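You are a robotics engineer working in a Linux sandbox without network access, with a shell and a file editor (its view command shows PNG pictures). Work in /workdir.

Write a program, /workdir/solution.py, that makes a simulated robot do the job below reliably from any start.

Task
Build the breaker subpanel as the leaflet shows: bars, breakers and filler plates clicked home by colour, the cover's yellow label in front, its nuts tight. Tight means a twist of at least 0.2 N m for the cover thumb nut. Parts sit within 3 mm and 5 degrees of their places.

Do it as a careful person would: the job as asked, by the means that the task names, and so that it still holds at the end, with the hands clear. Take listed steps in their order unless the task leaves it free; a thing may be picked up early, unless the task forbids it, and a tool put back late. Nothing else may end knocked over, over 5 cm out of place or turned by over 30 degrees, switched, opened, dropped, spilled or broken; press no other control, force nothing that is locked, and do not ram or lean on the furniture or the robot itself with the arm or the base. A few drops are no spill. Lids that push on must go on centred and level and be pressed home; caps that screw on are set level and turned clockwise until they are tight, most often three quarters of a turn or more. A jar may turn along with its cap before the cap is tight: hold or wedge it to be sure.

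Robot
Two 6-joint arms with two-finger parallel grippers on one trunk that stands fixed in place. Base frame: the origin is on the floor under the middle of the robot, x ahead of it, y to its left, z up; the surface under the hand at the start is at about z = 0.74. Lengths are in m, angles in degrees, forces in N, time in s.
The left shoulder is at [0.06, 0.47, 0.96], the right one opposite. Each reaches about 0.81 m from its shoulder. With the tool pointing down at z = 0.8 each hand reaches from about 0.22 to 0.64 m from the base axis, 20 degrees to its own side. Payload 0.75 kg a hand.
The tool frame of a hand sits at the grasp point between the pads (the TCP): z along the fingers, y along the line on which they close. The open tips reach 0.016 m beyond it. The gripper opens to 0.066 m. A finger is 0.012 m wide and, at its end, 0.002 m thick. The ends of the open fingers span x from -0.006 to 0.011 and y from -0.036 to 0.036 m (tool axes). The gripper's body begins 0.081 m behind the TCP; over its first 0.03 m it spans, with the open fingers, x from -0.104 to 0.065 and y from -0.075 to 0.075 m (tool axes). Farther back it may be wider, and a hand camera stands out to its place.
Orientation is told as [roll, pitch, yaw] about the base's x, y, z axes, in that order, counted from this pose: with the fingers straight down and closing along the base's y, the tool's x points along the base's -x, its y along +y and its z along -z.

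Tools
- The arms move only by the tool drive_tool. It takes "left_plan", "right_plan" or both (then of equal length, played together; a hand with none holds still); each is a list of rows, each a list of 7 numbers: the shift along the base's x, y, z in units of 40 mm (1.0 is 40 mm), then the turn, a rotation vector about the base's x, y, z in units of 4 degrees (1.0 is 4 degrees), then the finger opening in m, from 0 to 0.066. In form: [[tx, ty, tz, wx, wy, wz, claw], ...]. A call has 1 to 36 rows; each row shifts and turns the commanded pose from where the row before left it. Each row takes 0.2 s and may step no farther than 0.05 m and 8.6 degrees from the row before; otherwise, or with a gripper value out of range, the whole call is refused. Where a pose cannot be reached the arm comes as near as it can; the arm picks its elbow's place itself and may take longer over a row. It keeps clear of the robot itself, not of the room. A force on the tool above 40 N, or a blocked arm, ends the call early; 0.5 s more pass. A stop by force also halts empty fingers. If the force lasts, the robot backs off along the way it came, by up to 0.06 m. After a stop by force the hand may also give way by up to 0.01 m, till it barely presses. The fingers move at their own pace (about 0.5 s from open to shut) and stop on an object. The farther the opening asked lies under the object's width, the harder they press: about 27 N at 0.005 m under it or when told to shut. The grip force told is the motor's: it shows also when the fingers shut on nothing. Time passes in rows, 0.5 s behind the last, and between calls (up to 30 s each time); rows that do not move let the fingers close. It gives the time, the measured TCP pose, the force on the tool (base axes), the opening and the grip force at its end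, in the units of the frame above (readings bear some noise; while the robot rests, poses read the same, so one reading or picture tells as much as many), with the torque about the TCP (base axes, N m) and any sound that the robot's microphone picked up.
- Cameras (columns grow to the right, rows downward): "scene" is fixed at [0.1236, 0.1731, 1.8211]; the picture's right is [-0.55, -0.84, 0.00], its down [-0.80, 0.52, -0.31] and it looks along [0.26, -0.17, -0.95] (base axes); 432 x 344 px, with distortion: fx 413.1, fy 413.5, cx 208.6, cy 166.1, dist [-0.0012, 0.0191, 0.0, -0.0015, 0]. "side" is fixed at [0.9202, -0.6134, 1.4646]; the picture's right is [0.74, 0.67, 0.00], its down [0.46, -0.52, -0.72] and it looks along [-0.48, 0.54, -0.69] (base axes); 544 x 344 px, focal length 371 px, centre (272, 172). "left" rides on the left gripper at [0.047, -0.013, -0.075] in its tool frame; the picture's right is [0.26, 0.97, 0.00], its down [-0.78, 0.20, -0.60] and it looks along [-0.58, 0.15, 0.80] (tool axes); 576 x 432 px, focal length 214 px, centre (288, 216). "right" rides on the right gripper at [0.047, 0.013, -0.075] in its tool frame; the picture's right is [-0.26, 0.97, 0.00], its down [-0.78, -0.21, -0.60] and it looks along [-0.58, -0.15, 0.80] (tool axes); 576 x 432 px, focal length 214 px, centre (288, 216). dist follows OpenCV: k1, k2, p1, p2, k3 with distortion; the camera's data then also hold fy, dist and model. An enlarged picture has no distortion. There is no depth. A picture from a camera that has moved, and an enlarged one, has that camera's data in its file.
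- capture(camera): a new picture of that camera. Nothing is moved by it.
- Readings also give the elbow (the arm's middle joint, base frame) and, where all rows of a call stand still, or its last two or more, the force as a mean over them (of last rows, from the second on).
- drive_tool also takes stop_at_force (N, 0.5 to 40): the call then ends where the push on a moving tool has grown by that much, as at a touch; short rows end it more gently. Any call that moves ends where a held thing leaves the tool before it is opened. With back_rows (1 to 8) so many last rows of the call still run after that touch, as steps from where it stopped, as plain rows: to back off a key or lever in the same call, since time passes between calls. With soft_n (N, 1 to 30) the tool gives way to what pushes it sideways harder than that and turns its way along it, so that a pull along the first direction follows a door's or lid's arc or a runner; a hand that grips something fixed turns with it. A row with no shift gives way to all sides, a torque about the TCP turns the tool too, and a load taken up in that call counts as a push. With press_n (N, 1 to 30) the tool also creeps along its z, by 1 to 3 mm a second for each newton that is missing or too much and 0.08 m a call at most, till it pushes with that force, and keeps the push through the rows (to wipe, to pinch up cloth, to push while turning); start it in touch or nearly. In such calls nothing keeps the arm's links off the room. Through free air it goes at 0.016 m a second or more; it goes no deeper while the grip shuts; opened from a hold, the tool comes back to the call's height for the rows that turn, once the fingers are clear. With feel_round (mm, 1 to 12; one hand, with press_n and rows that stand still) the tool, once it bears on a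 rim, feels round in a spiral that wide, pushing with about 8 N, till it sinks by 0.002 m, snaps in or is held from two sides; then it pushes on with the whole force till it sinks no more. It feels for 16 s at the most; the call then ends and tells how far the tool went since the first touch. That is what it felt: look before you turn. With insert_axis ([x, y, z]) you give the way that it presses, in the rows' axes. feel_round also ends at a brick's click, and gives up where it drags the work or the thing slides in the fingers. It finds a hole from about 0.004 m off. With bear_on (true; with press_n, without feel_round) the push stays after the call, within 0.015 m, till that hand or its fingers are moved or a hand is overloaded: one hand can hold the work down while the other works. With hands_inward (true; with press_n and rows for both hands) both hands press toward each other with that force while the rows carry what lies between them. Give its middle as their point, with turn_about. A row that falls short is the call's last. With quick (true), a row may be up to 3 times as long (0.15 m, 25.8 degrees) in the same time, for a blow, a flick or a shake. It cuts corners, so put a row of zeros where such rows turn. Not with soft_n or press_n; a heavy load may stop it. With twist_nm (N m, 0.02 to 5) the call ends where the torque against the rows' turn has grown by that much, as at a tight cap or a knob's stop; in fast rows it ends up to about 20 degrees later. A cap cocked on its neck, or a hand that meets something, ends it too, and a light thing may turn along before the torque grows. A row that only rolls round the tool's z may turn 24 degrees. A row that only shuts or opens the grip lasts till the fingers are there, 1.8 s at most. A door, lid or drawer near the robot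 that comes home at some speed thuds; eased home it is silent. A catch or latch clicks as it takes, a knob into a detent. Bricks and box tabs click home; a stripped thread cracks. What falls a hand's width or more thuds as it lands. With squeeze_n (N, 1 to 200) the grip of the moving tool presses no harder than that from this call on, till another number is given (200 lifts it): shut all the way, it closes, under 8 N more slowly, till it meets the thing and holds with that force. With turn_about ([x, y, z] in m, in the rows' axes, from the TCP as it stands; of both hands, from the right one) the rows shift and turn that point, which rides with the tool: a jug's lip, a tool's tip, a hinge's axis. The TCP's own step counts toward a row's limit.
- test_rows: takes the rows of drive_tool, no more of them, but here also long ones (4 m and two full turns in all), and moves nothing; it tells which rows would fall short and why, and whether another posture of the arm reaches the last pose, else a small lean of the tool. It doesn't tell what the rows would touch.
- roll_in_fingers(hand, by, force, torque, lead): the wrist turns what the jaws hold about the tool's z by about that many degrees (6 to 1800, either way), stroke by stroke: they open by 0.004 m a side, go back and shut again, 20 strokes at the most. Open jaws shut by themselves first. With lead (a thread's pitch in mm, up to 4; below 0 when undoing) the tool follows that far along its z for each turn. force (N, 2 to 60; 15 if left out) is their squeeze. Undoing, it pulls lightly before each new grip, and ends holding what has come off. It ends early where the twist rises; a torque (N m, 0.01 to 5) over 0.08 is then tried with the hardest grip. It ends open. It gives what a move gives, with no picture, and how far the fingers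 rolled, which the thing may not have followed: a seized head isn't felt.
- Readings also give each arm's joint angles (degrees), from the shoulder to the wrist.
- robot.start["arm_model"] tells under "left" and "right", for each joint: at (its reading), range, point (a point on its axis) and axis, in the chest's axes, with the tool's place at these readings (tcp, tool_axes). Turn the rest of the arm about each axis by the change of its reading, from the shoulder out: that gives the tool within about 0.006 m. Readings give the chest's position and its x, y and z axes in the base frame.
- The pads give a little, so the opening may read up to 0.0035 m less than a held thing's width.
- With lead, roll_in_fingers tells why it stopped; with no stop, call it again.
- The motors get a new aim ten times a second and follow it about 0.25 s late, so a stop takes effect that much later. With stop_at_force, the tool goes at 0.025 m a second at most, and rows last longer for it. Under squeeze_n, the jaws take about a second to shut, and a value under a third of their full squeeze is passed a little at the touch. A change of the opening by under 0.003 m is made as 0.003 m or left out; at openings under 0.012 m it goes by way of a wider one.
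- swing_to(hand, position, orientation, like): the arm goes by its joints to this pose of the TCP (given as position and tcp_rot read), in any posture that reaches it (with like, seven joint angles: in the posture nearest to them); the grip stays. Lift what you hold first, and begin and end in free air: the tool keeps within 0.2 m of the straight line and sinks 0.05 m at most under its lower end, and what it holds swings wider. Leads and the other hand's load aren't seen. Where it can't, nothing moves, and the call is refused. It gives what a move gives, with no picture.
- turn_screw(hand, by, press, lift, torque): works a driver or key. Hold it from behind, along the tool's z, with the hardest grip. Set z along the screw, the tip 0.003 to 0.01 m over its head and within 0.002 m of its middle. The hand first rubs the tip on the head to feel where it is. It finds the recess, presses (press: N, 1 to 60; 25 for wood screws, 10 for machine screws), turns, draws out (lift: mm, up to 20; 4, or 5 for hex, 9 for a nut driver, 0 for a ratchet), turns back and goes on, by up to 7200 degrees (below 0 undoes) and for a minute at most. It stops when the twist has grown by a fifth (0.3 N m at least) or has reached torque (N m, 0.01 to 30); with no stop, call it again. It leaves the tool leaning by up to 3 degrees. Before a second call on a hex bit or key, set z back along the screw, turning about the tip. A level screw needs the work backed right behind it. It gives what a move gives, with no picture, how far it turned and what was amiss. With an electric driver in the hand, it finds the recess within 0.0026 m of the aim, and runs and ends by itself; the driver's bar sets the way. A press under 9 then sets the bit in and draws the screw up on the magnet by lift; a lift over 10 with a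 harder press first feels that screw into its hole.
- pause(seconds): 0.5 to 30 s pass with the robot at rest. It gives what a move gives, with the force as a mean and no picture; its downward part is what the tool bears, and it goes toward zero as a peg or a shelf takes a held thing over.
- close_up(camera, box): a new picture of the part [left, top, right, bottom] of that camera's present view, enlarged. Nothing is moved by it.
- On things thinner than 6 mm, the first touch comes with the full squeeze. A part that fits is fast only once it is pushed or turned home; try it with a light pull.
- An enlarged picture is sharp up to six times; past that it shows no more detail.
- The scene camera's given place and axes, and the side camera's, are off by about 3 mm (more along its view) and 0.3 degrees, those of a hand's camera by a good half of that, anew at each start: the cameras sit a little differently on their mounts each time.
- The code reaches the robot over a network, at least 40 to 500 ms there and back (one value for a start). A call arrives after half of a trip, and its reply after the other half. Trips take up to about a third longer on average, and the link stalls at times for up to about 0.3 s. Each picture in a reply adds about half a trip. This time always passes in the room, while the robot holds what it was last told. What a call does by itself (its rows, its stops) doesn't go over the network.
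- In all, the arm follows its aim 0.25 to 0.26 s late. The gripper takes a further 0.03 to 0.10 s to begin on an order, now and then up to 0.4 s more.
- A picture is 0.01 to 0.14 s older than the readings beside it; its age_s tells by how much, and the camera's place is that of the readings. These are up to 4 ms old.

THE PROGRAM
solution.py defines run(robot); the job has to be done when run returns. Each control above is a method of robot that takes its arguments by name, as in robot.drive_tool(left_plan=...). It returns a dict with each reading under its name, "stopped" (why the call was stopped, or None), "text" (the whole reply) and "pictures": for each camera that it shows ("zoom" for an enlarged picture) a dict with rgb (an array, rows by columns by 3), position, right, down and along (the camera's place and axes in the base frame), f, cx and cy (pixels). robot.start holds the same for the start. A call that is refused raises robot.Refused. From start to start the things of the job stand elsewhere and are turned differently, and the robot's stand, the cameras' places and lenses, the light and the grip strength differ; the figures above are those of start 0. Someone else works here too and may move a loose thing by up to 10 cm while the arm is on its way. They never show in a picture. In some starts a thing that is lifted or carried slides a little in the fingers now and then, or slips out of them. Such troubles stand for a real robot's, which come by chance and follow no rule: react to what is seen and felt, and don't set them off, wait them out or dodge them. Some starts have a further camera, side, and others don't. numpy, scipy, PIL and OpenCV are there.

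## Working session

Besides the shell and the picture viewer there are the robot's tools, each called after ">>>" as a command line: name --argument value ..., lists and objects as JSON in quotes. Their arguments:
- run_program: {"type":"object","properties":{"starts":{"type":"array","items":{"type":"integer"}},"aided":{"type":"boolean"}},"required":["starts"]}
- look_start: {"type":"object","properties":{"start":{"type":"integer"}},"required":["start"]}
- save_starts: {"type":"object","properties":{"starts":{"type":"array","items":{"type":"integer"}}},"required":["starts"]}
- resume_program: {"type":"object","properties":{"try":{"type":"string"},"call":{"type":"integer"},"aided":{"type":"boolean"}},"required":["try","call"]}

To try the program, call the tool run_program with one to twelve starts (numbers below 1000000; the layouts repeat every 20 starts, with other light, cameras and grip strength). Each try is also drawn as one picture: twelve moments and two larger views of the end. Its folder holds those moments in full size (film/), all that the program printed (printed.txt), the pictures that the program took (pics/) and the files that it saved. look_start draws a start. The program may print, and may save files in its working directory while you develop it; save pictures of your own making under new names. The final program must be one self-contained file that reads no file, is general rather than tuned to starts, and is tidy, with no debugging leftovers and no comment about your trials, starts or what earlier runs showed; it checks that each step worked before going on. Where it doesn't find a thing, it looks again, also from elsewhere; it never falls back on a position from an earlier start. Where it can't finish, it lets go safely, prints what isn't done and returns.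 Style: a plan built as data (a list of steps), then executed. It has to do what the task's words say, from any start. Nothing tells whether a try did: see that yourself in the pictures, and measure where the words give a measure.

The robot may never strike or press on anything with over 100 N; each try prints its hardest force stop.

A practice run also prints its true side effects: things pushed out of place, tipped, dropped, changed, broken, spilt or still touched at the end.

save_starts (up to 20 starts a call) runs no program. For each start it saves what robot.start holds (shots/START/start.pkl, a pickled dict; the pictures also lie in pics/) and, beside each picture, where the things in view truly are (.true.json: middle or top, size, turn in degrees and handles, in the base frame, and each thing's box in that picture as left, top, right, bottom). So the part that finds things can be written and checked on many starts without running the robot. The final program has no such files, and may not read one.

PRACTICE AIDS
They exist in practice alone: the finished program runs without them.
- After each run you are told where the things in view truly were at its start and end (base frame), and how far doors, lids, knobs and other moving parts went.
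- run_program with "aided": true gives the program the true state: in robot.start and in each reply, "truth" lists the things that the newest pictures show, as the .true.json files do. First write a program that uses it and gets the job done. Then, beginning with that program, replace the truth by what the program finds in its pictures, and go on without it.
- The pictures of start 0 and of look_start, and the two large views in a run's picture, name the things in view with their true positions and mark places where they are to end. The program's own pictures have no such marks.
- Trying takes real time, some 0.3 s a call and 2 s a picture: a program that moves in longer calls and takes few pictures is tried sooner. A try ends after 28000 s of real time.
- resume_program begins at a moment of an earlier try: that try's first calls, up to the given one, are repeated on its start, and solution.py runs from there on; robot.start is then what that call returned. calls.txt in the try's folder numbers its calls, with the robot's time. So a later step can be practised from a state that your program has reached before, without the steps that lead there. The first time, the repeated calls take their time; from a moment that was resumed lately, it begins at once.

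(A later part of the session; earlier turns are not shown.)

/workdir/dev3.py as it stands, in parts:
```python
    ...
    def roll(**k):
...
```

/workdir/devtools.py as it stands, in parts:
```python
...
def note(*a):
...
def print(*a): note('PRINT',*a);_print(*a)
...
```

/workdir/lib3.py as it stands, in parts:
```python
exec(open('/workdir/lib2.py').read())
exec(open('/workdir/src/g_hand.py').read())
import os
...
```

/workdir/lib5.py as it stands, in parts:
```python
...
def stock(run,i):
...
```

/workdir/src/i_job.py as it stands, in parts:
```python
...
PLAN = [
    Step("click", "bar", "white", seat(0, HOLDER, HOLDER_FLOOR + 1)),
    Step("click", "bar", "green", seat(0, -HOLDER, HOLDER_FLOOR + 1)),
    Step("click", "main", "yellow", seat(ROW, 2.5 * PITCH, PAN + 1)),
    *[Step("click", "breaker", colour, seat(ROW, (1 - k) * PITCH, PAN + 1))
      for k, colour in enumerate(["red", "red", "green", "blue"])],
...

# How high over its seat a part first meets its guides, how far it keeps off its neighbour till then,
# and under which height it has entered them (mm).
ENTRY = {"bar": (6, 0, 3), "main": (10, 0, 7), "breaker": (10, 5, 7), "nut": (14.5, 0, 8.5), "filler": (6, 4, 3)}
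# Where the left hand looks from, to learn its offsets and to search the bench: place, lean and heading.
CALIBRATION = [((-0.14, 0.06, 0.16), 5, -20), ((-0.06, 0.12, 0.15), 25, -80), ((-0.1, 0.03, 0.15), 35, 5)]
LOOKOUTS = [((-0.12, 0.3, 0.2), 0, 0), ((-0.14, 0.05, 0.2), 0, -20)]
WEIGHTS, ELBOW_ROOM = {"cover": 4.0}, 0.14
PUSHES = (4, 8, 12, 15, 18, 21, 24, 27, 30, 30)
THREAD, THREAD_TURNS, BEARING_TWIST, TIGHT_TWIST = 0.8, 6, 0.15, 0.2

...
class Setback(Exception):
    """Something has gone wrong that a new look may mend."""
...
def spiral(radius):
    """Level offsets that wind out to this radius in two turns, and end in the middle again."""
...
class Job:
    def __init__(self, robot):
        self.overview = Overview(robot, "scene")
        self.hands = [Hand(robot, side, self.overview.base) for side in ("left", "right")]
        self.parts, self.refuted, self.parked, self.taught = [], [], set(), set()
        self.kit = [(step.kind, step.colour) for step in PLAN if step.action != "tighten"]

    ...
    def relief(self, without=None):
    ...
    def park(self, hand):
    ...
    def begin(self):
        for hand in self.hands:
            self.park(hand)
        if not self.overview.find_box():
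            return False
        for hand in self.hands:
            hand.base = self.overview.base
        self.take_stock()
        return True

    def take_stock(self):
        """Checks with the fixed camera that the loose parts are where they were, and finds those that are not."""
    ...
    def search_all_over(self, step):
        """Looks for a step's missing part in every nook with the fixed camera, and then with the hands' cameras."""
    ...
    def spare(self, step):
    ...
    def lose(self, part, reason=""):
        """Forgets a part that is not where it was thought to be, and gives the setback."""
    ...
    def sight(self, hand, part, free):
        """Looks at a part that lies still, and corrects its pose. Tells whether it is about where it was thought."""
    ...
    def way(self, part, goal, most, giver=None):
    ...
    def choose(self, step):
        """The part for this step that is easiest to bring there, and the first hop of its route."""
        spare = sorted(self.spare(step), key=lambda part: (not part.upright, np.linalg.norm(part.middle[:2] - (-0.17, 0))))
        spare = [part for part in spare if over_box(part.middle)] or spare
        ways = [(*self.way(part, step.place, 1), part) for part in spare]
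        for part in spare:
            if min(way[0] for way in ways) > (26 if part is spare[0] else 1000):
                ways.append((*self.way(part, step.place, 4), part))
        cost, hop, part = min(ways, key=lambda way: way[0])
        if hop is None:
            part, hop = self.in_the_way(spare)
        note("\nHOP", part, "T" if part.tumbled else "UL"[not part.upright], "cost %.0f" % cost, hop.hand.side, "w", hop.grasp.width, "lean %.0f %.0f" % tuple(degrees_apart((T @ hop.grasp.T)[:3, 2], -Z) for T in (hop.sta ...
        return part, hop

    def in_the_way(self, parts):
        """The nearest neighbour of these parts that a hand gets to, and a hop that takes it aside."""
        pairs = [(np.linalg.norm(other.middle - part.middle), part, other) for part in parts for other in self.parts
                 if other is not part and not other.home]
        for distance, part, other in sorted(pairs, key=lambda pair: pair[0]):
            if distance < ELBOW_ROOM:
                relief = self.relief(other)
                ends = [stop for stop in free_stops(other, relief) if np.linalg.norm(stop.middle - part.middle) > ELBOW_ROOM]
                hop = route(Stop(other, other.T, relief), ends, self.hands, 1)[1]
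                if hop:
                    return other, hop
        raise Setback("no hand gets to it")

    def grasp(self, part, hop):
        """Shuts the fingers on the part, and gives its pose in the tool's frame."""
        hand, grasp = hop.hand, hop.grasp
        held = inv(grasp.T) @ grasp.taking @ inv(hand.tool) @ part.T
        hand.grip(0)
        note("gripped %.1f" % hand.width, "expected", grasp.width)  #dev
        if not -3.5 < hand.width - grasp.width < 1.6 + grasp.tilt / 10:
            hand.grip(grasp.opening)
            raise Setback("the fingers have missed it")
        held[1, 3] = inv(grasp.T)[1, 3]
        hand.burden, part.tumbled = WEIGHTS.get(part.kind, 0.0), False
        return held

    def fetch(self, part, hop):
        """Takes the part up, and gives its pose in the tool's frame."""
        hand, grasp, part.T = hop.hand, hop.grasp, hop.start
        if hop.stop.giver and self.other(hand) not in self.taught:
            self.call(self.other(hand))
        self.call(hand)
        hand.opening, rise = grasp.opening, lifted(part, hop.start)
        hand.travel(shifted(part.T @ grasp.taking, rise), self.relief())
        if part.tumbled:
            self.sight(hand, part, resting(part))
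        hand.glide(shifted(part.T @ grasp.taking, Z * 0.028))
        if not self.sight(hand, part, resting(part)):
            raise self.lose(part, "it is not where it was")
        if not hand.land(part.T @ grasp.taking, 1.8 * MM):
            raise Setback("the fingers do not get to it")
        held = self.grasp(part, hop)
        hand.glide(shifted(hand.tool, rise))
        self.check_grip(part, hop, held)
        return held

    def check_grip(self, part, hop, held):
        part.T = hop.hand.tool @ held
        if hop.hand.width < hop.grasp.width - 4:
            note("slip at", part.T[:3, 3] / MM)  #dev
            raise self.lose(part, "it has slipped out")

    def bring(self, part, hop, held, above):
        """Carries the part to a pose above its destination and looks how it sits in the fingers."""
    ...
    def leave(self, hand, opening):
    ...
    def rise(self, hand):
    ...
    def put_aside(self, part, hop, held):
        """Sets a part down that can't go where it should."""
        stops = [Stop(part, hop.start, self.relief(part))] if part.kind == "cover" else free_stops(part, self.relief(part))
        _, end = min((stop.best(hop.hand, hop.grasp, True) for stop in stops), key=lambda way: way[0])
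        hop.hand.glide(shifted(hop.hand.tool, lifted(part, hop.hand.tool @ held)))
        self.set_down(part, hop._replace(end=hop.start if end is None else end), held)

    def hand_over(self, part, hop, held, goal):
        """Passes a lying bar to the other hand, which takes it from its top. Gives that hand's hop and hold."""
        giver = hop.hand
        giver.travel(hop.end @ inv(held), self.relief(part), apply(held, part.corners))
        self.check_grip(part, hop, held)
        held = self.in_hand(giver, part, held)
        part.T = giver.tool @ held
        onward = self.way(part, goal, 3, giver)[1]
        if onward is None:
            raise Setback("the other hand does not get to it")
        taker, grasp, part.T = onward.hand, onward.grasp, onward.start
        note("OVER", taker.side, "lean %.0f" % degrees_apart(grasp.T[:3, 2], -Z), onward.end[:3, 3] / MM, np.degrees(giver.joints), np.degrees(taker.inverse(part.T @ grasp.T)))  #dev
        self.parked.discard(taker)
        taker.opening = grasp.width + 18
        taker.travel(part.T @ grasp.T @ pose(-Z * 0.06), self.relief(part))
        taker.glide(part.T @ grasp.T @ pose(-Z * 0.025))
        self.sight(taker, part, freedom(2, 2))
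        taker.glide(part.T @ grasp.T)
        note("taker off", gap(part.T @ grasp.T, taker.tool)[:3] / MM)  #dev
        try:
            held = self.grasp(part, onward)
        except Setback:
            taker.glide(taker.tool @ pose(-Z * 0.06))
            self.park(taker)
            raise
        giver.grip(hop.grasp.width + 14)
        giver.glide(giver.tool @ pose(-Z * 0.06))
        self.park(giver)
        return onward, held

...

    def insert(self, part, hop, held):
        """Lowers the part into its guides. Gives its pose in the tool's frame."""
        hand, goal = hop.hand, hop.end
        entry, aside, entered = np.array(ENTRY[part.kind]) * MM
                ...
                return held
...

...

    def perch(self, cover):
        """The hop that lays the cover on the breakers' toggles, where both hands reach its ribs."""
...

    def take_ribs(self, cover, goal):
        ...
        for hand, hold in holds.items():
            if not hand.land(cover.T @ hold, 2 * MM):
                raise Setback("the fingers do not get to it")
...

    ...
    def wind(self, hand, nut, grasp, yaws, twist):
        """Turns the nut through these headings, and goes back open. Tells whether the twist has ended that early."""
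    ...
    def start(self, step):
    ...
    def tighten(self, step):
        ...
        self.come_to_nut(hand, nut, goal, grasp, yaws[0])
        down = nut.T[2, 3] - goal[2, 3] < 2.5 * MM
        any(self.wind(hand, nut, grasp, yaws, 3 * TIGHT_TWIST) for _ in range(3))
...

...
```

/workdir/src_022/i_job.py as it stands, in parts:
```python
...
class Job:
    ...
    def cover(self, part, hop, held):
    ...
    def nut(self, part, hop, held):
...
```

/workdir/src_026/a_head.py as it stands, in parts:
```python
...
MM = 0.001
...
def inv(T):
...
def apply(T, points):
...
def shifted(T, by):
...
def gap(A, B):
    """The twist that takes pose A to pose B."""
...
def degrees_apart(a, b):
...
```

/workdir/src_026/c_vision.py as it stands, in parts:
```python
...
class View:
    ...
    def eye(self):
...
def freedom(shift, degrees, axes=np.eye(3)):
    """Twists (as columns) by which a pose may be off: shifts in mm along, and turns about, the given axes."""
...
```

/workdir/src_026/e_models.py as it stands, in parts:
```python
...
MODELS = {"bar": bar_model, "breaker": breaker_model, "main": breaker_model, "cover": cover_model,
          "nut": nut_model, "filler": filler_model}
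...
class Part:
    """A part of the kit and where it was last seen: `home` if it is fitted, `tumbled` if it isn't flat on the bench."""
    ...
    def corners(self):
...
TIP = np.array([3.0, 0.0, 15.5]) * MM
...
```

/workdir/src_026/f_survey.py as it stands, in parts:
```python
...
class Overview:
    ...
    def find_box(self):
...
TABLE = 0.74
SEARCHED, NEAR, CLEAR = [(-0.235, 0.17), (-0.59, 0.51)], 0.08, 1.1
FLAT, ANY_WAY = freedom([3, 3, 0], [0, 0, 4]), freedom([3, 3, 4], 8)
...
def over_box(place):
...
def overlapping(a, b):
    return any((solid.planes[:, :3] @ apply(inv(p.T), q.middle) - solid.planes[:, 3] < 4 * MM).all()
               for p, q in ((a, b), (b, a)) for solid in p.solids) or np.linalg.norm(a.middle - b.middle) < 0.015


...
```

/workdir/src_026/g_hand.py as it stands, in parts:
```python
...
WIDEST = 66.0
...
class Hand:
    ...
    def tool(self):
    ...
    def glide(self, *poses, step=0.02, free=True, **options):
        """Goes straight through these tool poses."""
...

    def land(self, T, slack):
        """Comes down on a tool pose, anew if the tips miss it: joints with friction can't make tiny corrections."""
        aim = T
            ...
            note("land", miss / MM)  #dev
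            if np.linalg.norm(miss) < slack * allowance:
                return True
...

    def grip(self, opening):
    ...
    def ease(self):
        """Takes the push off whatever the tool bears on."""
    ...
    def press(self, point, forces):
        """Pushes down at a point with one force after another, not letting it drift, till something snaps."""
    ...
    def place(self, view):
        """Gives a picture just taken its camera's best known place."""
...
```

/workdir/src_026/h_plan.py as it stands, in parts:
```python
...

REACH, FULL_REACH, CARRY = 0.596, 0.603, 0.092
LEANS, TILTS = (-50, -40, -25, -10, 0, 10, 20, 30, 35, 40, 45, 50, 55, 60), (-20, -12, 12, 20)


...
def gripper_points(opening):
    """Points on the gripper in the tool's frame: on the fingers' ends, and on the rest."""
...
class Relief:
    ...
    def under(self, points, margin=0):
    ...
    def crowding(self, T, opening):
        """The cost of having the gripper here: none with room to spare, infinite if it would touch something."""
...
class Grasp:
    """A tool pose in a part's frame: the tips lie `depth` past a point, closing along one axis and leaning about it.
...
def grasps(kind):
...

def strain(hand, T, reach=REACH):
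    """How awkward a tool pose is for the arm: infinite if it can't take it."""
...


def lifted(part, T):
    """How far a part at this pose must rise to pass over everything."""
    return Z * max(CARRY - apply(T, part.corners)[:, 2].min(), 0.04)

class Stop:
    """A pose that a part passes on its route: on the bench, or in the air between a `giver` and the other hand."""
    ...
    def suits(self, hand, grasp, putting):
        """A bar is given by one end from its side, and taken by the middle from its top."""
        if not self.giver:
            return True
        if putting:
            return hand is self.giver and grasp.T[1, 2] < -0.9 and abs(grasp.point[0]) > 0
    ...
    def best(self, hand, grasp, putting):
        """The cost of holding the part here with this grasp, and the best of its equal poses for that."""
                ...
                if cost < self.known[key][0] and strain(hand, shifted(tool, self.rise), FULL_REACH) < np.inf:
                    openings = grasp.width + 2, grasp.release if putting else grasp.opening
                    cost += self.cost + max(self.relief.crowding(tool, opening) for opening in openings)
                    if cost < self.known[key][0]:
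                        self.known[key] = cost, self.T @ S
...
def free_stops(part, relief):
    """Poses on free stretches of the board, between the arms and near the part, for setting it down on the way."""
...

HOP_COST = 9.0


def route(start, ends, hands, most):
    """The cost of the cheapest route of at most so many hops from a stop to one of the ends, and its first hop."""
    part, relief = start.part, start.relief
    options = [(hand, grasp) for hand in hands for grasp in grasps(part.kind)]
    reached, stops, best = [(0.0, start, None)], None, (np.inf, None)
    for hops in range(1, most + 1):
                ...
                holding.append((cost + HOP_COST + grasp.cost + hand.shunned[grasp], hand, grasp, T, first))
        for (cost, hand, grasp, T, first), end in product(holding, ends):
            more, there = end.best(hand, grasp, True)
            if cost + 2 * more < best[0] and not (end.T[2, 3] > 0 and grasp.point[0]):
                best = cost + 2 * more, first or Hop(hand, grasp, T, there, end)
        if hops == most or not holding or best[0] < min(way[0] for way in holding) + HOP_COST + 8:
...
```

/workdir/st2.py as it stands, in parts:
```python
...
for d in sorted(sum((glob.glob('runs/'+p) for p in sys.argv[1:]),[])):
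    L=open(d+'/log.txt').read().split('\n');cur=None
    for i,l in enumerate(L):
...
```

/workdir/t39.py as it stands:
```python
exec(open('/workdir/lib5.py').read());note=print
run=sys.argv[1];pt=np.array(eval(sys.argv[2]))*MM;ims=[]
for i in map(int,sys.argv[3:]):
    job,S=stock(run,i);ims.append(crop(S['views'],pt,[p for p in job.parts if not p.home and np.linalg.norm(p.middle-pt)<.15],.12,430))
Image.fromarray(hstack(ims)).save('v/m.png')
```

```bash
cd /workdir
python3 - <<'E'
import re
def sub(f,a,b,n=1):
    s=open(f).read();assert s.count(a)>=1,(f,a);open(f,'w').write(s.replace(a,b) if n==0 else s.replace(a,b,n))
H='src/h_plan.py';J='src/i_job.py';G='src/g_hand.py'
sub(H,'''                    openings = grasp.width + 2, grasp.release if putting else grasp.opening
                    cost += self.cost + max(self.relief.crowding(tool, opening) for opening in openings)
''','''                    cost += self.cost + max(self.relief.crowding(tool, grasp.release if putting else grasp.opening),
                                            min(self.relief.crowding(tool, grasp.width + 2), SQUEEZED_IN))
''')
sub(H,'''REACH, FULL_REACH, CARRY = 0.596, 0.603, 0.092
''','''REACH, FULL_REACH, CARRY = 0.596, 0.603, 0.092
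HOP_COST, SQUEEZED_IN = 9.0, 20.0
''')
sub(H,'''HOP_COST = 9.0


''','')
sub(G,'''            if np.linalg.norm(miss) < slack * allowance:''','''            if np.linalg.norm(miss / MM / slack) < allowance:''')
sub(G,'''"""Comes down on a tool pose, anew if the tips miss it: joints with friction can't make tiny corrections."""''','''"""Comes down on a tool pose, anew if the tips miss it by over `slack` mm: the joints can't make tiny corrections."""''')
sub(G,'def land(self, T, slack):','def land(self, T, slack=1.8):')
sub(J,', 1.8 * MM):','):',0)
sub(J,'hand.land(cover.T @ hold, 2 * MM)','hand.land(cover.T @ hold, 2)')
s=open(J).read()
a=s.index('    def insert(self, part, hop, held):');b=s.index('    def perch(self, cover):')
s=s[:a]+'''    def insert(self, part, hop, held, radii):
        """Lowers the part into its guides, feeling round in a spiral of each radius (mm) in turn if it sticks."""
        hand, goal = hop.hand, hop.end
        entry, aside, entered, aim = np.array(ENTRY[part.kind]) * MM
        above, low = shifted(goal, (0, -aside, entry + 0.018)), shifted(goal, Z * aim)
        for radius in radii:
            held = self.bring(part, hop, held, above)
            hand.land(shifted(goal, Z * (entry + 3 * MM)) @ inv(held), (1.4, 1.4, 2.8))
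            hand.glide(low @ inv(held), step=0.005, free=False)
            note("lowered", gap(goal, hand.tool @ held)[:3] / MM, np.degrees(gap(goal, hand.tool @ held)[3:]))  #dev
            if radius and (hand.tool @ held)[2, 3] - goal[2, 3] > entered:
                hand.glide(*[shifted(low, offset) @ inv(held) for offset in spiral(radius * MM)], free=False)
                note("wiggled", gap(goal, hand.tool @ held)[:3] / MM)  #dev
            self.check_grip(part, hop, held)
            if part.T[2, 3] - goal[2, 3] < entered:
                return held
            self.lift(part, hand, held)
        raise Setback("it does not go in")

    def press_home(self, part, hop, held):
        hand = hop.hand
        hand.sounds = ""
        for _ in range(2):
            held = self.insert(part, hop, held, (3, 4, 5, 6))
            if hand.press(apply(hand.tool, TIP), PUSHES):
                break
            self.lift(part, hand, held)
        else:
            raise Setback("it does not click home")
        self.leave(hand, hop.grasp.release)
        part.T = hop.end; self.sight(hand, part, freedom(2, 2))  #dev
        note("RESULT", part, gap(hop.end, part.T)[:3] / MM, np.degrees(gap(hop.end, part.T)[3:]))  #dev
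        part.home, part.T = True, hop.end

    def set_on_stud(self, nut, hop, held):
        """A nut that misses its stud tips in the fingers, so it gets one try for each grip."""
        hand, rest = hop.hand, shifted(hop.end, Z * THREAD * THREAD_TURNS * MM)
        self.insert(nut, hop, held, [0])
        self.leave(hand, hop.grasp.release)
        nut.T = rest
        seen = self.sight(hand, nut, freedom(2, [2, 2, 0]))
        level = seen and np.linalg.norm(nut.T[:3, 3] - rest[:3, 3]) < 4.5 * MM
        note("RESULT", nut, gap(hop.end, nut.T)[:3] / MM, np.degrees(gap(hop.end, nut.T)[3:]))  #dev
        nut.home, nut.T = level, rest
        if not level:
            hand.land(rest @ inv(held))
            hand.grip(0)
            self.check_grip(nut, hop, held)
            raise Setback("it does not sit level on its stud")

'''+s[b:]
s=s.replace('''# How high over its seat a part first meets its guides, how far it keeps off its neighbour till then,
# and under which height it has entered them (mm).
ENTRY = {"bar": (6, 0, 3), "main": (10, 0, 7), "breaker": (10, 5, 7), "nut": (14.5, 0, 8.5), "filler": (6, 4, 3)}''',
'''# How high over its seat a part first meets its guides, how far it keeps off its neighbour till then,
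# under which height it has entered them, and the height that the hand aims at (mm).
ENTRY = {"bar": (6, 0, 3, -2), "main": (10, 0, 7, -2), "breaker": (10, 5, 7, -2), "nut": (14.5, 0, 8.5, 1.5),
         "filler": (6, 4, 3, -2)}''')
s=s.replace('''        hand.glide(shifted(hand.tool, rise))
        self.check_grip(part, hop, held)
        return held

''','''        hand.glide(shifted(hand.tool, rise))
        self.check_grip(part, hop, held)
        return held

    def lift(self, part, hand, held):
        hand.ease()
        hand.glide(shifted(hand.tool, lifted(part, hand.tool @ held)))

''')
s=s.replace('''        hop.hand.glide(shifted(hop.hand.tool, lifted(part, hop.hand.tool @ held)))
''','''        if part.T[2, 3] < CARRY - 0.01:
            self.lift(part, hop.hand, held)
''')
open(J,'w').write(s)
E
grep -n "def put_aside" -A10 src/i_job.py; cat src/c_vision.py | sed -n 95,205p
```

```text
318:    def put_aside(self, part, hop, held):
319-        """Sets a part down that can't go where it should."""
320-        stops = [Stop(part, hop.start, self.relief(part))] if part.kind == "cover" else free_stops(part, self.relief(part))
321-        _, end = min((stop.best(hop.hand, hop.grasp, True) for stop in stops), key=lambda way: way[0])
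322-        if part.T[2, 3] < CARRY - 0.01:
323-            self.lift(part, hop.hand, held)
324-        self.set_down(part, hop._replace(end=hop.start if end is None else end), held)
325-
326-    def hand_over(self, part, hop, held, goal):
327-        """Passes a lying bar to the other hand, which takes it from its top. Gives that hand's hop and hold."""
328-        giver = hop.hand
        """Looks across each point, up to `reach` pixels either way, for colour steps of the expected kind."""
        self.reach = reach = int(np.ceil(reach)) + 1
        offsets = np.arange(-reach - 1, reach + 2)
        line = self.pixels[:, None] + offsets[:, None] * self.normal[:, None]
        profile = sum(self.view.colours(line + k * self.tangent[:, None]) for k in (-1.5, 0, 1.5)) / 3
        rise = profile[:, 2:] - profile[:, :-2]
        along = np.einsum("nsc,nc->ns", rise, self.step)
        likeness = np.clip(along / (np.linalg.norm(rise, axis=2) + 1e-6), 0, 1) ** 2
        level = np.linalg.norm(profile[:, 1:-1], axis=2) + 40
        self.score = np.tanh(np.maximum(along / level - 0.015, 0) / (0.35 * self.contrast[:, None])) * likeness
        self.score *= self.view.shows(line[:, 1:-1], 1)
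        a, b, c = along[:, :-2], along[:, 1:-1], along[:, 2:]
        strength = np.where((b > a) & (b >= c), self.score[:, 1:-1], 0)
        where = offsets[2:-2] + np.clip(0.5 * (a - c) / np.minimum(a - 2 * b + c, -1e-6), -0.5, 0.5)
        best = np.argsort(-strength, 1)[:, :4]
        self.found, self.strength = np.take_along_axis(where, best, 1), np.take_along_axis(strength, best, 1)

    def across(self, points):
        return ((self.view.project(points) - self.pixels) * self.normal).sum(-1)

    def support(self, poses, blur):
        """How well the found steps bear out each of these poses of the body."""
        score = cv2.GaussianBlur(self.score.astype(np.float32), (2 * int(2 * blur) + 1, 1), blur)
        points = np.einsum("kij,nj->kni", poses[:, :3, :3], self.local) + poses[:, None, :3, 3]
        index = np.rint(self.across(points)).astype(int) + self.reach
        inside = (index >= 0) & (index < score.shape[1])
        return (score[np.arange(len(self)), np.where(inside, index, 0)] * inside) @ self.contrast

    def match(self, points, width):
        """For each point: how far its likeliest step lies off (pixels), and the weight that this deserves."""
        off = self.found - self.across(points)[:, None]
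        belief = self.strength * np.exp(-0.5 * (off / width) ** 2)
        total = belief.sum(1)
        return (belief * off).sum(1) / (total + 1e-9), total / (total + 0.25) * self.contrast / 0.7

    def slopes(self, points, about):
        """How each point moves across its edge with a twist of the body about a point."""
        view = self.view
        p = apply(inv(view.frame), points)
        grad = np.column_stack([self.normal, -(self.normal * p[:, :2]).sum(1) / p[:, 2]]) * view.f / p[:, 2:]
        grad = grad @ view.frame[:3, :3].T
        return np.hstack([grad, np.cross(points - about, grad)])


class Fit:
    """The outcome of a fit: the pose, the share of the outline that was found, and the pose's covariance."""

    def __init__(self, T, share=0.0, count=0, covariance=np.eye(6), about=np.zeros(3)):
        self.T, self.share, self.count, self.covariance, self.about = T, share, count, covariance, about

    def doubt(self, point):
        """The standard deviation of where this point of the body lies."""
        J = np.hstack([np.eye(3), -np.cross(np.eye(3), point - self.about)])
        return np.sqrt(np.linalg.eigvalsh(J @ self.covariance @ J.T).max())


def freedom(shift, degrees, axes=np.eye(3)):
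    """Twists (as columns) by which a pose may be off: shifts in mm along, and turns about, the given axes."""
    spread = np.concatenate([np.broadcast_to(shift, 3) * MM, np.radians(np.broadcast_to(degrees, 3))])
    return np.kron(np.eye(2), axes[:3, :3]) * np.maximum(spread, 1e-7)


def fit(views, solids, T, free, others=(), about=None, spacing=6.0, draws=1500):
    """Fits the pose T of a body to the views. `free` tells how far it may be off (one standard deviation)."""
    about = T[:3, 3] if about is None else about
    state, covariance = np.zeros(6), np.eye(6)
    rng = np.random.default_rng(0)
    result = Fit(T)
    for stage in range(3):
        now = nudged(T, free @ state, about)
        outlines = [o for o in (Outline(v, solids, now, others, spacing) for v in views) if len(o)]
        if sum(map(len, outlines)) < 10:
            return result
        widths = (1.6, 1.2, 0.9, 0.7, 0.7)
        if stage == 0:
            spread = max(np.percentile(np.linalg.norm(o.slopes(apply(now, o.local), about) @ free, axis=1), 90)
                         for o in outlines)
            for o in outlines:
                o.search(np.clip(2.5 * spread, 5, 60))
            scale = 1.0
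            while scale * spread > 2.0:
                trials = state + scale * np.vstack([np.zeros(6), rng.normal(size=(draws, 6))])
                twists = trials @ free.T
                R = Rotation.from_rotvec(twists[:, 3:]).as_matrix()
                poses = np.tile(np.eye(4), (len(trials), 1, 1))
                poses[:, :3, :3] = R @ T[:3, :3]
                poses[:, :3, 3] = R @ (T[:3, 3] - about) + about + twists[:, :3]
                blur = max(1.0, 0.2 * scale * spread)
                merit = sum(o.support(poses, blur) for o in outlines) * np.exp(-0.004 * (trials ** 2).sum(1))
                state, scale = trials[merit.argmax()], scale * 0.4
            widths = (3.0, 2.4, 1.8, 1.4, 1.0)
        else:
            for o in outlines:
                o.search(6 if stage == 1 else 3)
            widths = (2.4,) * (stage == 1) * 2 + widths
        for width in widths:
            now = nudged(T, free @ state, about)
            H, g, found = np.eye(6), -state, 0.0
            for o in outlines:
                points = apply(now, o.local)
                off, weight = o.match(points, width)
                J = o.slopes(points, about) @ free
                found += weight.sum()
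                weight = weight / (4 * width ** 2)
                H, g = H + J.T @ (J * weight[:, None]), g + J.T @ (weight * off)
            covariance = np.linalg.inv(H)
            state = state + covariance @ g
        whole = sum(o.contrast.sum() / 0.7 for o in outlines)
        result = Fit(nudged(T, free @ state, about), found / (0.8 * whole), found, free @ covariance @ free.T, about)
    return result
```

```bash
cd /workdir && sed -n 1,94p src/c_vision.py; grep -n "doubt(\|\.about\|\.source\|o\.share\|\.count\b" src/*.py | cut -c1-140
```

```text
# ---------------------------------------------------------------- fitting models to pictures

class View:
    """A picture with its camera: `frame` has the picture's right, down and along as its axes."""

    def __init__(self, picture, correction=np.eye(4)):
        self.rgb = np.asarray(picture["rgb"])
        self.image = cv2.GaussianBlur(self.rgb.astype(np.float32), (0, 0), 0.7)
        u, _, vt = np.linalg.svd(np.stack([picture["right"], picture["down"], picture["along"]], 1))
        self.told = pose(picture["position"], u @ vt)
        self.frame = correction @ self.told
        self.f, self.centre = picture["f"], np.array([picture["cx"], picture["cy"]])
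        self.size = np.array(self.rgb.shape[1::-1])

    @property
    def eye(self):
        return self.frame[:3, 3]

    def project(self, points):
        p = apply(inv(self.frame), points)
        return self.centre + self.f * p[..., :2] / np.maximum(p[..., 2:], 1e-3)

    def depth(self, points):
        return (points - self.eye) @ self.frame[:3, 2]

    def rays(self, pixels):
        flat = (pixels - self.centre) / self.f
        return np.concatenate([flat, np.ones_like(flat[..., :1])], -1) @ self.frame[:3, :3].T

    def on_level(self, pixels, z):
        rays = self.rays(np.asarray(pixels, float))
        return self.eye + rays * (z - self.eye[2]) / rays[..., 2:]

    def shows(self, pixels, margin=0):
        return ((pixels > margin) & (pixels < self.size - margin)).all(-1)

    def colours(self, pixels):
        at = (np.atleast_2d(pixels) - 0.5).astype(np.float32)
        at = at.reshape(len(at), -1, 2)
        seen = cv2.remap(self.image, at[..., 0], at[..., 1], cv2.INTER_LINEAR, borderMode=cv2.BORDER_REPLICATE)
        return seen.reshape(*np.shape(pixels)[:-1], 3)


def expected_colours(view, pixels, solids):
    """What the models should look like at these pixels, and how deep they lie there."""
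    depth, colour, normal = cast(view.eye, view.rays(pixels), solids)
    colour = colour * (0.6 + 0.4 * np.clip(normal[:, 2:], 0, 1) ** 2)
    colour[~np.isfinite(depth)] = WOOD
    return depth, colour


class Outline:
    """Points along those edges of a body that a view should show, each with the colour step across it."""

    def __init__(self, view, solids, T, others=(), spacing=6.0):
        self.view = view
        eye = apply(inv(T), view.eye)
        ends, source = [], []
        for s, solid in enumerate(solids):
            front = solid.planes[:, :3] @ eye > solid.planes[:, 3]
            a, b, smooth = front[solid.edges[:, 2]], front[solid.edges[:, 3]], solid.edges[:, 4] > 0
            pairs = solid.edges[np.where(smooth, a ^ b, a | b) & solid.trusted, :2]
            ends.append(solid.corners[pairs])
            source.append(np.insert(pairs, 0, s, axis=1))
        ends, source = np.vstack(ends), np.vstack(source)
        nearest = np.maximum(view.depth(apply(T, ends)).min(1), 0.06)
        length = np.linalg.norm(ends[:, 1] - ends[:, 0], axis=1) * view.f / nearest
        counts = np.where(length > 2, np.maximum(length // spacing, 1), 0).astype(int)
        edge = np.repeat(np.arange(len(ends)), counts)
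        share = (np.arange(len(edge)) - np.repeat(np.cumsum(counts) - counts, counts) + 0.5) / counts[edge]
        way = ends[edge, 1] - ends[edge, 0]
        local = ends[edge, 0] + way * share[:, None]
        points = apply(T, local)
        pixels, depth = view.project(points), view.depth(points)
        tangent = view.project(apply(T, local + unit(way) * 1e-4)) - pixels
        keep = view.shows(pixels, 3) & (depth > 0.02) & (np.linalg.norm(tangent, axis=1) * depth / view.f > 2e-5)
        pixels, depth, tangent = pixels[keep], depth[keep], unit(tangent[keep])
        normal = tangent @ [[0, 1], [-1, 0]]
        probes = pixels + np.array([-0.8, -0.02, 0.02, 0.8])[:, None, None] * normal
        deep, colour = expected_colours(view, probes.reshape(-1, 2), placed(solids, T) + list(others))
        deep, colour = deep.reshape(4, -1), colour.reshape(4, -1, 3)
        step = colour[3] - colour[0]
        contrast = np.linalg.norm(step, axis=1) / (np.linalg.norm(colour[0] + colour[3], axis=1) / 2 + 40)
        good = (deep[1:3].min(0) > depth - 0.3 * MM) & (deep[[0, 3]].min(0) > depth - 8 * MM) & (contrast > 0.12)
        good &= np.abs(colour[1] - colour[2]).sum(1) > 1
        self.local, self.source, self.share = local[keep][good], source[edge][keep][good], share[keep][good]
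        self.pixels, self.normal, self.tangent = pixels[good], normal[good], tangent[good]
        self.step, self.contrast = unit(step[good]), np.minimum(contrast[good], 0.7)

    def __len__(self):
        return len(self.pixels)

    def search(self, reach):
src/c_vision.py:87:        self.local, self.source, self.share = local[keep][good], source[edge][keep][good], share[keep][good]
src/c_vision.py:143:        self.T, self.share, self.count, self.covariance, self.about = T, share, count, covariance, about
src/c_vision.py:145:    def doubt(self, point):
src/c_vision.py:147:        J = np.hstack([np.eye(3), -np.cross(np.eye(3), point - self.about)])
src/f_survey.py:259:    sightings = [part for sort in sorted(set(wanted)) for part in flat_sightings(views, *sort, 4 + kit.count(sort))]
src/g_hand.py:268:        note("   look share %.2f n %d" % (found.share, found.count), (apply(found.T, about) - about) / MM)  #dev
src/g_hand.py:269:        good = found.share > 0.45 and found.count > 60
src/i_job.py:188:        note("sight", part, "share %.2f n %d like %.2f" % (found.share, found.count, likeness), gap(part.T, found.T)[:3] / 
src/i_job.py:190:        if found.share + likeness < 0.85 or found.count < 12:
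src/i_job.py:207:        note("in hand share %.2f %.2f n %d" % (snug.share, slid.share, found.count), g[:3] / MM, np.degrees(g[3:]), "at", P
```

```bash
cd /workdir && cp -r src src_026b && python3 - <<'E'
def sub(f,a,b,n=1):
    s=open(f).read();assert s.count(a)>=1,(f,a);open(f,'w').write(s.replace(a,b) if n==0 else s.replace(a,b,n))
C='src/c_vision.py';J='src/i_job.py';F='src/f_survey.py'
sub(C,'''        ends, source = [], []
        for s, solid in enumerate(solids):
''','''        ends = []
        for solid in solids:
''')
sub(C,'''            pairs = solid.edges[np.where(smooth, a ^ b, a | b) & solid.trusted, :2]
            ends.append(solid.corners[pairs])
            source.append(np.insert(pairs, 0, s, axis=1))
        ends, source = np.vstack(ends), np.vstack(source)
''','''            ends.append(solid.corners[solid.edges[np.where(smooth, a ^ b, a | b) & solid.trusted, :2]])
        ends = np.vstack(ends)
''')
sub(C,'''        self.local, self.source, self.share = local[keep][good], source[edge][keep][good], share[keep][good]
        self.pixels, self.normal, self.tangent = pixels[good], normal[good], tangent[good]
''','''        self.local, self.pixels, self.normal, self.tangent = local[keep][good], pixels[good], normal[good], tangent[good]
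''')
s=open(C).read();a=s.index('class Fit:');b=s.index('def freedom')
s=s[:a]+'''# The outcome of a fit: the pose, the share of the outline and the count of its points that were found, the covariance.
Fit = namedtuple("Fit", "T share count covariance", defaults=(0.0, 0, np.eye(6)))


'''+s[b:]
s=s.replace('free @ covariance @ free.T, about)','free @ covariance @ free.T)')
a=s.index('    def on_level');b=s.index('    def shows');s=s[:a]+s[b:]
open(C,'w').write(s)
sub(F,'[(-0.235, 0.17), (-0.59, 0.51)]','[(-0.275, 0.17), (-0.59, 0.51)]')
sub(J,'''        hand.ease()
        hand.glide(shifted(hand.tool, lifted(part, hand.tool @ held)))
''','''        hand.ease()
        hand.glide(shifted(hand.tool, lifted(part, hand.tool @ held, 0.005)))
''')
sub('src/h_plan.py','''def lifted(part, T):''','''def lifted(part, T, least=0.04):''')
sub('src/h_plan.py','''[:, 2].min(), 0.04)''','''[:, 2].min(), least)''')
sub(J,'''        if part.T[2, 3] < CARRY - 0.01:
            self.lift(part, hop.hand, held)
''','''        self.lift(part, hop.hand, held)
''')
sub(J,'''        raise Setback("no hand gets to it")

    def grasp''','''        raise self.lose(parts[0], "no hand gets to it")

    def grasp''')
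sub(J,'''        except Setback:
            if hop.hand.opening == 0 and''','''        except self.troubles:
            if hop.hand.opening == 0 and''')
sub(J,'''        self.kit = [(step.kind''','''        self.troubles = Setback, robot.Refused, np.linalg.LinAlgError
        self.kit = [(step.kind''')
s=open(J).read()
a=s.index('        down = nut.T[2, 3] - goal[2, 3] < 2.5 * MM')
s=s[:a]+'''        if nut.T[2, 3] - goal[2, 3] > 2.5 * MM:
            raise Setback("it bears before it is down")
        for twist in (3 * TIGHT_TWIST,) * 3 + (TIGHT_TWIST,) * 3:
            if self.wind(hand, nut, grasp, yaws, twist):
                note("TIGHT", twist)  #dev
                self.rise(hand)
                return True
        raise Setback("it does not take the twist")

    # ------------------------------------------------ going through the plan

    def let_go(self, hand):
        """Lowers whatever is still between the fingers till it bears on something, opens them and lifts the hand."""
        hand.burden = 0.0
        if hand.opening == 0:
            hand.grip(0)
            if hand.width > 3:
                tip = apply(hand.tool, TIP)
                drop = max(tip[2] - self.relief().under(tip[None], 8)[0] - 5 * MM, 0)
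                hand.glide(shifted(hand.tool, -Z * drop), step=0.005, free=False, stop_at_force=8)
            self.leave(hand, min(hand.width + 12, WIDEST))
        self.rise(hand)

    def do(self, step):
        """Gets a step done, hop by hop, with a new look after each setback. Tells whether it is done."""
        setbacks = Counter()
        for _ in range(ATTEMPTS):
            try:
                if step.action != "tighten" and not self.spare(step):
                    self.search_all_over(step)
                    if not self.spare(step):
                        return False
                if getattr(self, step.action)(step):
                    return True
            except self.troubles as trouble:
                print(f"{step.colour} {step.kind}: {trouble}")
                for hand in self.hands:
                    self.let_go(hand)
                self.take_stock()
                setbacks[str(trouble)] += 1
                if setbacks[str(trouble)] == PATIENCE:
                    break
        return False


def run(robot):
    job, steps = Job(robot), list(PLAN)
    try:
        job.begin()
        while steps and job.do(steps[0]):
            del steps[0]
    except job.troubles as trouble:
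        print(f"Stopped: {trouble}")
    for hand in job.hands:
        with suppress(*job.troubles):
            job.let_go(hand)
            job.park(hand)
    for step in steps:
        print(f"Not done: {step.action} the {step.colour} {step.kind}")
'''
s=s.replace('''        if not self.overview.find_box():
            return False
        for hand in self.hands:
            hand.base = self.overview.base
        self.take_stock()
        return True
''','''        if not any(self.overview.find_box() for _ in range(3)):
            raise Setback("the box is not to be seen")
        for hand in self.hands:
            hand.base = self.overview.base
        self.take_stock()
''')
s=s.replace('''WEIGHTS, ELBOW_ROOM = {"cover": 4.0}, 0.14
''','''WEIGHTS, ELBOW_ROOM = {"cover": 4.0}, 0.14
ATTEMPTS, PATIENCE = 24, 6
''')
open(J,'w').write(s)
E
grep -n "on_level" src/*.py; cat src/b_solids.py src/d_chain.py | head -150; cat build.py
```

```text
# ---------------------------------------------------------------- solid models

SIDES = 16


class Solid:
    """A convex body between two polygons with as many corners (in mm). Smooth ones have no creases at their sides."""

    def __init__(self, low, high, colour, smooth=False, trusted=True):
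        n = len(low)
        self.corners = np.vstack([low, high]) * MM
        faces = [list(range(n)), list(range(n, 2 * n))] + [[i, (i + 1) % n, n + (i + 1) % n, n + i] for i in range(n)]
        planes = []
        for face in faces:
            ring = self.corners[face]
            normal = unit(np.cross(ring - ring.mean(0), np.roll(ring, -1, 0) - ring.mean(0)).sum(0))
            normal *= np.sign(normal @ (ring.mean(0) - self.corners.mean(0)))
            planes.append([*normal, (ring @ normal).max()])
        self.planes = np.array(planes)
        self.edges = np.array([e for i in range(n) for e in (
            (i, (i + 1) % n, 0, 2 + i, 0), (n + i, n + (i + 1) % n, 1, 2 + i, 0),
            (i, n + i, 2 + (i - 1) % n, 2 + i, int(smooth)))])
        self.colour, self.trusted = np.array(colour, float), trusted

    def moved(self, T):
        twin = copy(self)
        normals = self.planes[:, :3] @ T[:3, :3].T
        twin.corners = apply(T, self.corners)
        twin.planes = np.column_stack([normals, self.planes[:, 3] + normals @ T[:3, 3]])
        return twin


def prism(outline, axis, span, colour, **kind):
    """An outline in the two other axes, drawn out along the given axis."""
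    return Solid(*[np.insert(np.array(outline, float), axis, end, axis=1) for end in span], colour, **kind)


def block(xs, ys, zs, colour, **kind):
    return prism([(xs[0], ys[0]), (xs[1], ys[0]), (xs[1], ys[1]), (xs[0], ys[1])], 2, zs, colour, **kind)


def disc(middle, radius, zs, colour, axis=2, sides=SIDES, **kind):
    a = np.arange(sides) * 2 * np.pi / sides
    radius = radius * 2 / (1 + np.cos(np.pi / sides))
    return prism(np.stack([np.cos(a), np.sin(a)], 1) * radius + middle, axis, zs, colour, smooth=True, **kind)


def around(middle, size):
    return middle - size / 2, middle + size / 2


def cast(eye, rays, solids):
    """For rays from one eye: depth, colour and normal of the first of the (solid, pose) pairs that each one meets."""
    depth = np.full(len(rays), np.inf)
    colour, normal = np.zeros((len(rays), 3)), np.zeros((len(rays), 3))
    ahead = unit(rays)
    for solid, T in solids:
        corners = apply(T, solid.corners) - eye
        middle = corners.mean(0)
        size = ((corners - middle) ** 2).sum(1).max()
        near = np.flatnonzero(middle @ middle - np.maximum(ahead @ middle, 0) ** 2 <= size)
        if not len(near):
            continue
        normals = solid.planes[:, :3] @ T[:3, :3].T
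        rate = rays[near] @ normals.T
        rate[np.abs(rate) < 1e-12] = 1e-12
        t = (solid.planes[:, 3] + normals @ (T[:3, 3] - eye)) / rate
        entries = np.where(rate < 0, t, -np.inf)
        entry = entries.max(1)
        hit = (entry <= np.where(rate > 0, t, np.inf).min(1)) & (entry > 0) & (entry < depth[near])
        which = near[hit]
        depth[which], colour[which], normal[which] = entry[hit], solid.colour, normals[entries[hit].argmax(1)]
    return depth, colour, normal


def placed(solids, T):
    return [(solid, T) for solid in solids]


# ---------------------------------------------------------------- the arms' kinematics

DOWN = np.diag([-1.0, 1.0, -1.0])
HAND_AXES = np.array([[0.0, 0, 1], [0, 1, 0], [-1, 0, 0]])


def spin(axis, angle):
    c, s = np.cos(angle), np.sin(angle)
    i, j = (axis + 1) % 3, (axis + 2) % 3
    R = np.eye(3)
    R[i, i], R[i, j], R[j, i], R[j, j] = c, -s, s, c
    return R


class Chain:
    """Waist, shoulder, elbow, forearm roll, wrist pitch and tool roll, in radians and alike for both arms."""

    def __init__(self, start, side):
        model = start["arm_model"][side]
        points = np.array(model["point"])
        mirror = np.sign(model["axis"][0][2])
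        self.signs = np.array([mirror, 1, 1, mirror, 1, mirror])
        self.shoulder = points[1] + np.array(start["chest position"])
        upper = points[3] - points[1]
        self.upper, self.fore = np.linalg.norm(upper), np.linalg.norm(points[5] - points[3])
        self.hand = np.linalg.norm(np.array(model["tcp"]) - points[5])
        self.kink = np.arctan2(np.hypot(*upper[:2]), upper[2]) - np.radians(model["at"][1])
        self.limits = np.sort(np.radians(np.delete(model["range"], 2, 0)) * self.signs[:, None])

    def angles(self, told):
        return np.radians(np.delete(told, 2)) * self.signs

    def links(self, q):
        """The tool's pose, and each joint's axis with a point on it."""
        waist = spin(2, q[0])
        elbow = self.shoulder + waist @ spin(1, q[1] + self.kink) @ Z * self.upper
        fore = waist @ spin(1, q[1] + q[2] - np.pi / 2)
        wrist = elbow + fore[:, 0] * self.fore
        hand = fore @ spin(0, q[3]) @ spin(1, q[4])
        tool = pose(wrist + hand[:, 0] * self.hand, hand @ spin(0, q[5]) @ HAND_AXES)
        axes = np.array([Z, waist[:, 1], waist[:, 1], fore[:, 0], hand[:, 1], hand[:, 0]])
        return tool, axes, np.array([self.shoulder, self.shoulder, elbow, wrist, wrist, wrist])

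    def forward(self, q):
        return self.links(q)[0]

    def jacobian(self, q, point=None):
        tool, axes, points = self.links(q)
        return np.hstack([np.cross(axes, (tool[:3, 3] if point is None else point) - points), axes]).T

    def stretch(self, T):
        return np.linalg.norm(T[:3, 3] - T[:3, 2] * self.hand - self.shoulder)

    def inverse(self, T):
        """The joint angles for a tool pose, with the elbow up and the wrist bent down. Too far: the arm is straight."""
        w = T[:3, 3] - T[:3, 2] * self.hand - self.shoulder
        a, b, c = self.upper, self.fore, np.linalg.norm(w)
        bend = np.arccos(np.clip((c * c - a * a - b * b) / (2 * a * b), -1, 1))
        lean = np.arctan2(np.hypot(w[0], w[1]), w[2]) - np.arctan2(b * np.sin(bend), a + b * np.cos(bend))
        waist = np.arctan2(w[1], w[0])
        M = (spin(2, waist) @ spin(1, lean + bend - np.pi / 2)).T @ T[:3, :3] @ HAND_AXES.T
        return np.array([waist, lean - self.kink, bend + self.kink, np.arctan2(M[1, 0], -M[2, 0]),
                         np.arccos(np.clip(M[0, 0], -1, 1)), np.arctan2(M[0, 1], M[0, 2])])

"""build.py [final | devfile]"""
import sys,glob
s=''.join(open(f).read() for f in sorted(glob.glob('/workdir/src/*.py')))
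if sys.argv[1:]==['final']: s=''.join(l for l in s.splitlines(True) if not l.rstrip().endswith('#dev'))
else: s+=open('/workdir/devtools.py').read()+''.join(open(f).read() for f in sys.argv[1:])
compile(s,'solution.py','exec');open('/workdir/solution.py','w').write(s);print(len(s.splitlines()),'lines')
```

```bash
cd /workdir && python3 - <<'E'
def sub(f,a,b,n=1):
    s=open(f).read();assert s.count(a)>=1,(f,a);open(f,'w').write(s.replace(a,b) if n==0 else s.replace(a,b,n))
H='src/h_plan.py';J='src/i_job.py'
sub(H,'''def strain(hand, T, reach=REACH):''','''@cache
def rescue_grasps(kind):
    """All ways to pinch a block of a part by two of its faces, for parts that lie where the usual grasps fail."""
    part, found = Part(kind, "green", np.eye(4)), []
    for solid, closing in product(part.solids, np.eye(3)):
        middle, size = solid.corners.mean(0) / MM, np.ptp(solid.corners, axis=0) / MM
        if size.min() > 7 and size @ closing < WIDEST - 8 and size[2] != 18.3:
            reach = np.maximum(size / 2 - 6, 0) * (1 - closing) * (size > 20) * (kind != "nut")
            for point, lean in product({tuple(middle + reach * way) for way in product((-1, 0, 1), repeat=3)}, range(0, 360, 15)):
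                cost = np.linalg.norm(point - part.middle / MM) / 5
                ways = [Grasp(point, closing * s, np.roll(closing, 1), s * lean, 0, size @ closing, cost, 9, tilt)
                        for s in BOTH for tilt in (0, *TILTS)]
                points = apply(ways[0].T, np.vstack(gripper_points(ways[0].width + 2)))
                if not any(other.holds(points).any() for other in part.solids):
                    found += ways
    return found


def strain(hand, T, reach=REACH):''')
sub('src/b_solids.py','''    def moved(self, T):''','''    def holds(self, points, margin=0.0):
        return (points @ self.planes[:, :3].T - self.planes[:, 3] < margin).all(-1)

    def moved(self, T):''')
sub('src/f_survey.py','''    return any((solid.planes[:, :3] @ apply(inv(p.T), q.middle) - solid.planes[:, 3] < 4 * MM).all()
               for p, q in ((a, b), (b, a)) for solid in p.solids) or np.linalg.norm(a.middle - b.middle) < 0.015''',
'''    return np.linalg.norm(a.middle - b.middle) < 0.015 or any(
        solid.holds(apply(inv(p.T), q.middle), 4 * MM) for p, q in ((a, b), (b, a)) for solid in p.solids)''')
sub(H,'''        """A bar is given by one end from its side, and taken by the middle from its top."""
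        if not self.giver:
            return True
''','''        """Parts go into the box held by the middle. A bar is given by one end from its side, and taken from its top."""
        if not self.giver:
            return not (putting and grasp.point[0] and over_box(self.middle))
''')
sub(H,'''def route(start, ends, hands, most):''','''def route(start, ends, hands, most, repertoire=grasps):''')
sub(H,'''for grasp in grasps(part.kind)]
    reached''','''for grasp in repertoire(part.kind)]
    reached''')
sub(H,'''        for (cost, hand, grasp, T, first), end in product(holding, ends):
            more, there = end.best(hand, grasp, True)
            if cost + 2 * more < best[0] and not (end.T[2, 3] > 0 and grasp.point[0]):
''','''        for (cost, hand, grasp, T, first), end in product(sorted(holding, key=lambda way: way[0]), ends):
            more, there = end.best(hand, grasp, True) if cost < best[0] else (np.inf, None)
            if cost + 2 * more < best[0]:
''')
s=open(J).read();a=s.index('    def in_the_way');b=s.index('    def grasp(self')
s=s[:a]+'''    def unblock(self, parts):
        """One of these parts, else the nearest of their neighbours, with any hop that takes it to a free place."""
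        pairs = [(np.linalg.norm(other.middle - part.middle), part, other) for part in parts for other in self.parts
                 if not other.home]
        for distance, part, other in sorted(pairs, key=lambda pair: pair[0]):
            if distance < ELBOW_ROOM:
                relief = self.relief(other)
                ends = [stop for stop in free_stops(other, relief) if np.linalg.norm(stop.middle - part.middle) > ELBOW_ROOM]
                hop = route(Stop(other, other.T, relief), ends, self.hands, 1, rescue_grasps if other is part else grasps)[1]
                if hop:
                    return other, hop
        raise self.lose(parts[0], "no hand gets to it")

'''+s[b:]
s=s.replace('self.in_the_way(spare)','self.unblock(spare)')
open(J,'w').write(s)
E
cat > t40.py <<'E'
exec(open('/workdir/lib5.py').read());note=print
for k in MODELS:
    t=time.time();g=rescue_grasps(k);print(k,len(g),Counter(round(x.width,1) for x in g),'%.1fs'%(time.time()-t))
for run,i,kc in (('026*122',11,('breaker','blue')),('026*126',None,('breaker','blue')),('026*123',None,('bar','green')),('026*128',None,('breaker','red'))):
    if i is None:
        L=open(glob.glob('runs/'+run)[0]+'/log.txt').read();i=int(L[:L.index('no hand gets')].rsplit('[stock ',1)[1].split()[0])
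    job,S=stock(run,i)
    for h in job.hands: h.reading=dict(h.reading,clock=0)
    ps=[p for p in job.parts if not p.home and (p.kind,p.colour)==kc and (over_box(p.middle) or p.middle[0]>.12)];p=ps[0];p.tumbled=True
    print(run,i,p,p.middle/MM,np.round(p.T[:3,:3],1).tolist());t=time.time()
    try: o,h=job.unblock(ps);tool=h.start@h.grasp.taking;print('   ',o,o is p,h.hand.side,'w',h.grasp.width,h.grasp.point,'tilt',h.grasp.tilt,'lean %.0f'%degrees_apart(tool[:3,2],-Z),h.end[:3,3]/MM,'%.0fs'%(time.time()-t))
    except Setback as e: print('   ',e,'%.0fs'%(time.time()-t))
E
python3 t40.py
```

```text
bar 840 Counter({np.float64(12.0): 700, np.float64(16.0): 140}) 0.2s
breaker 4230 Counter({np.float64(24.6): 2880, np.float64(39.7): 780, np.float64(43.4): 390, np.float64(7.8): 90, np.float64(11.9): 90}) 0.9s
main 4230 Counter({np.float64(24.6): 2880, np.float64(39.7): 780, np.float64(43.4): 390, np.float64(7.8): 90, np.float64(11.9): 90}) 0.9s
cover 620 Counter({np.float64(11.7): 620}) 0.3s
nut 720 Counter({np.float64(25.8): 480, np.float64(14.0): 240}) 0.1s
filler 1450 Counter({np.float64(11.8): 1060, np.float64(31.4): 390}) 0.4sTraceback (most recent call last):
  File "/workdir/t40.py", line 7, in <module>
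    job,S=stock(run,i)
          ~~~~~^^^^^^^
  File "<string>", line 13, in stock
  File "<string>", line 1443, in __init__
AttributeError: 'R' object has no attribute 'Refused'
```

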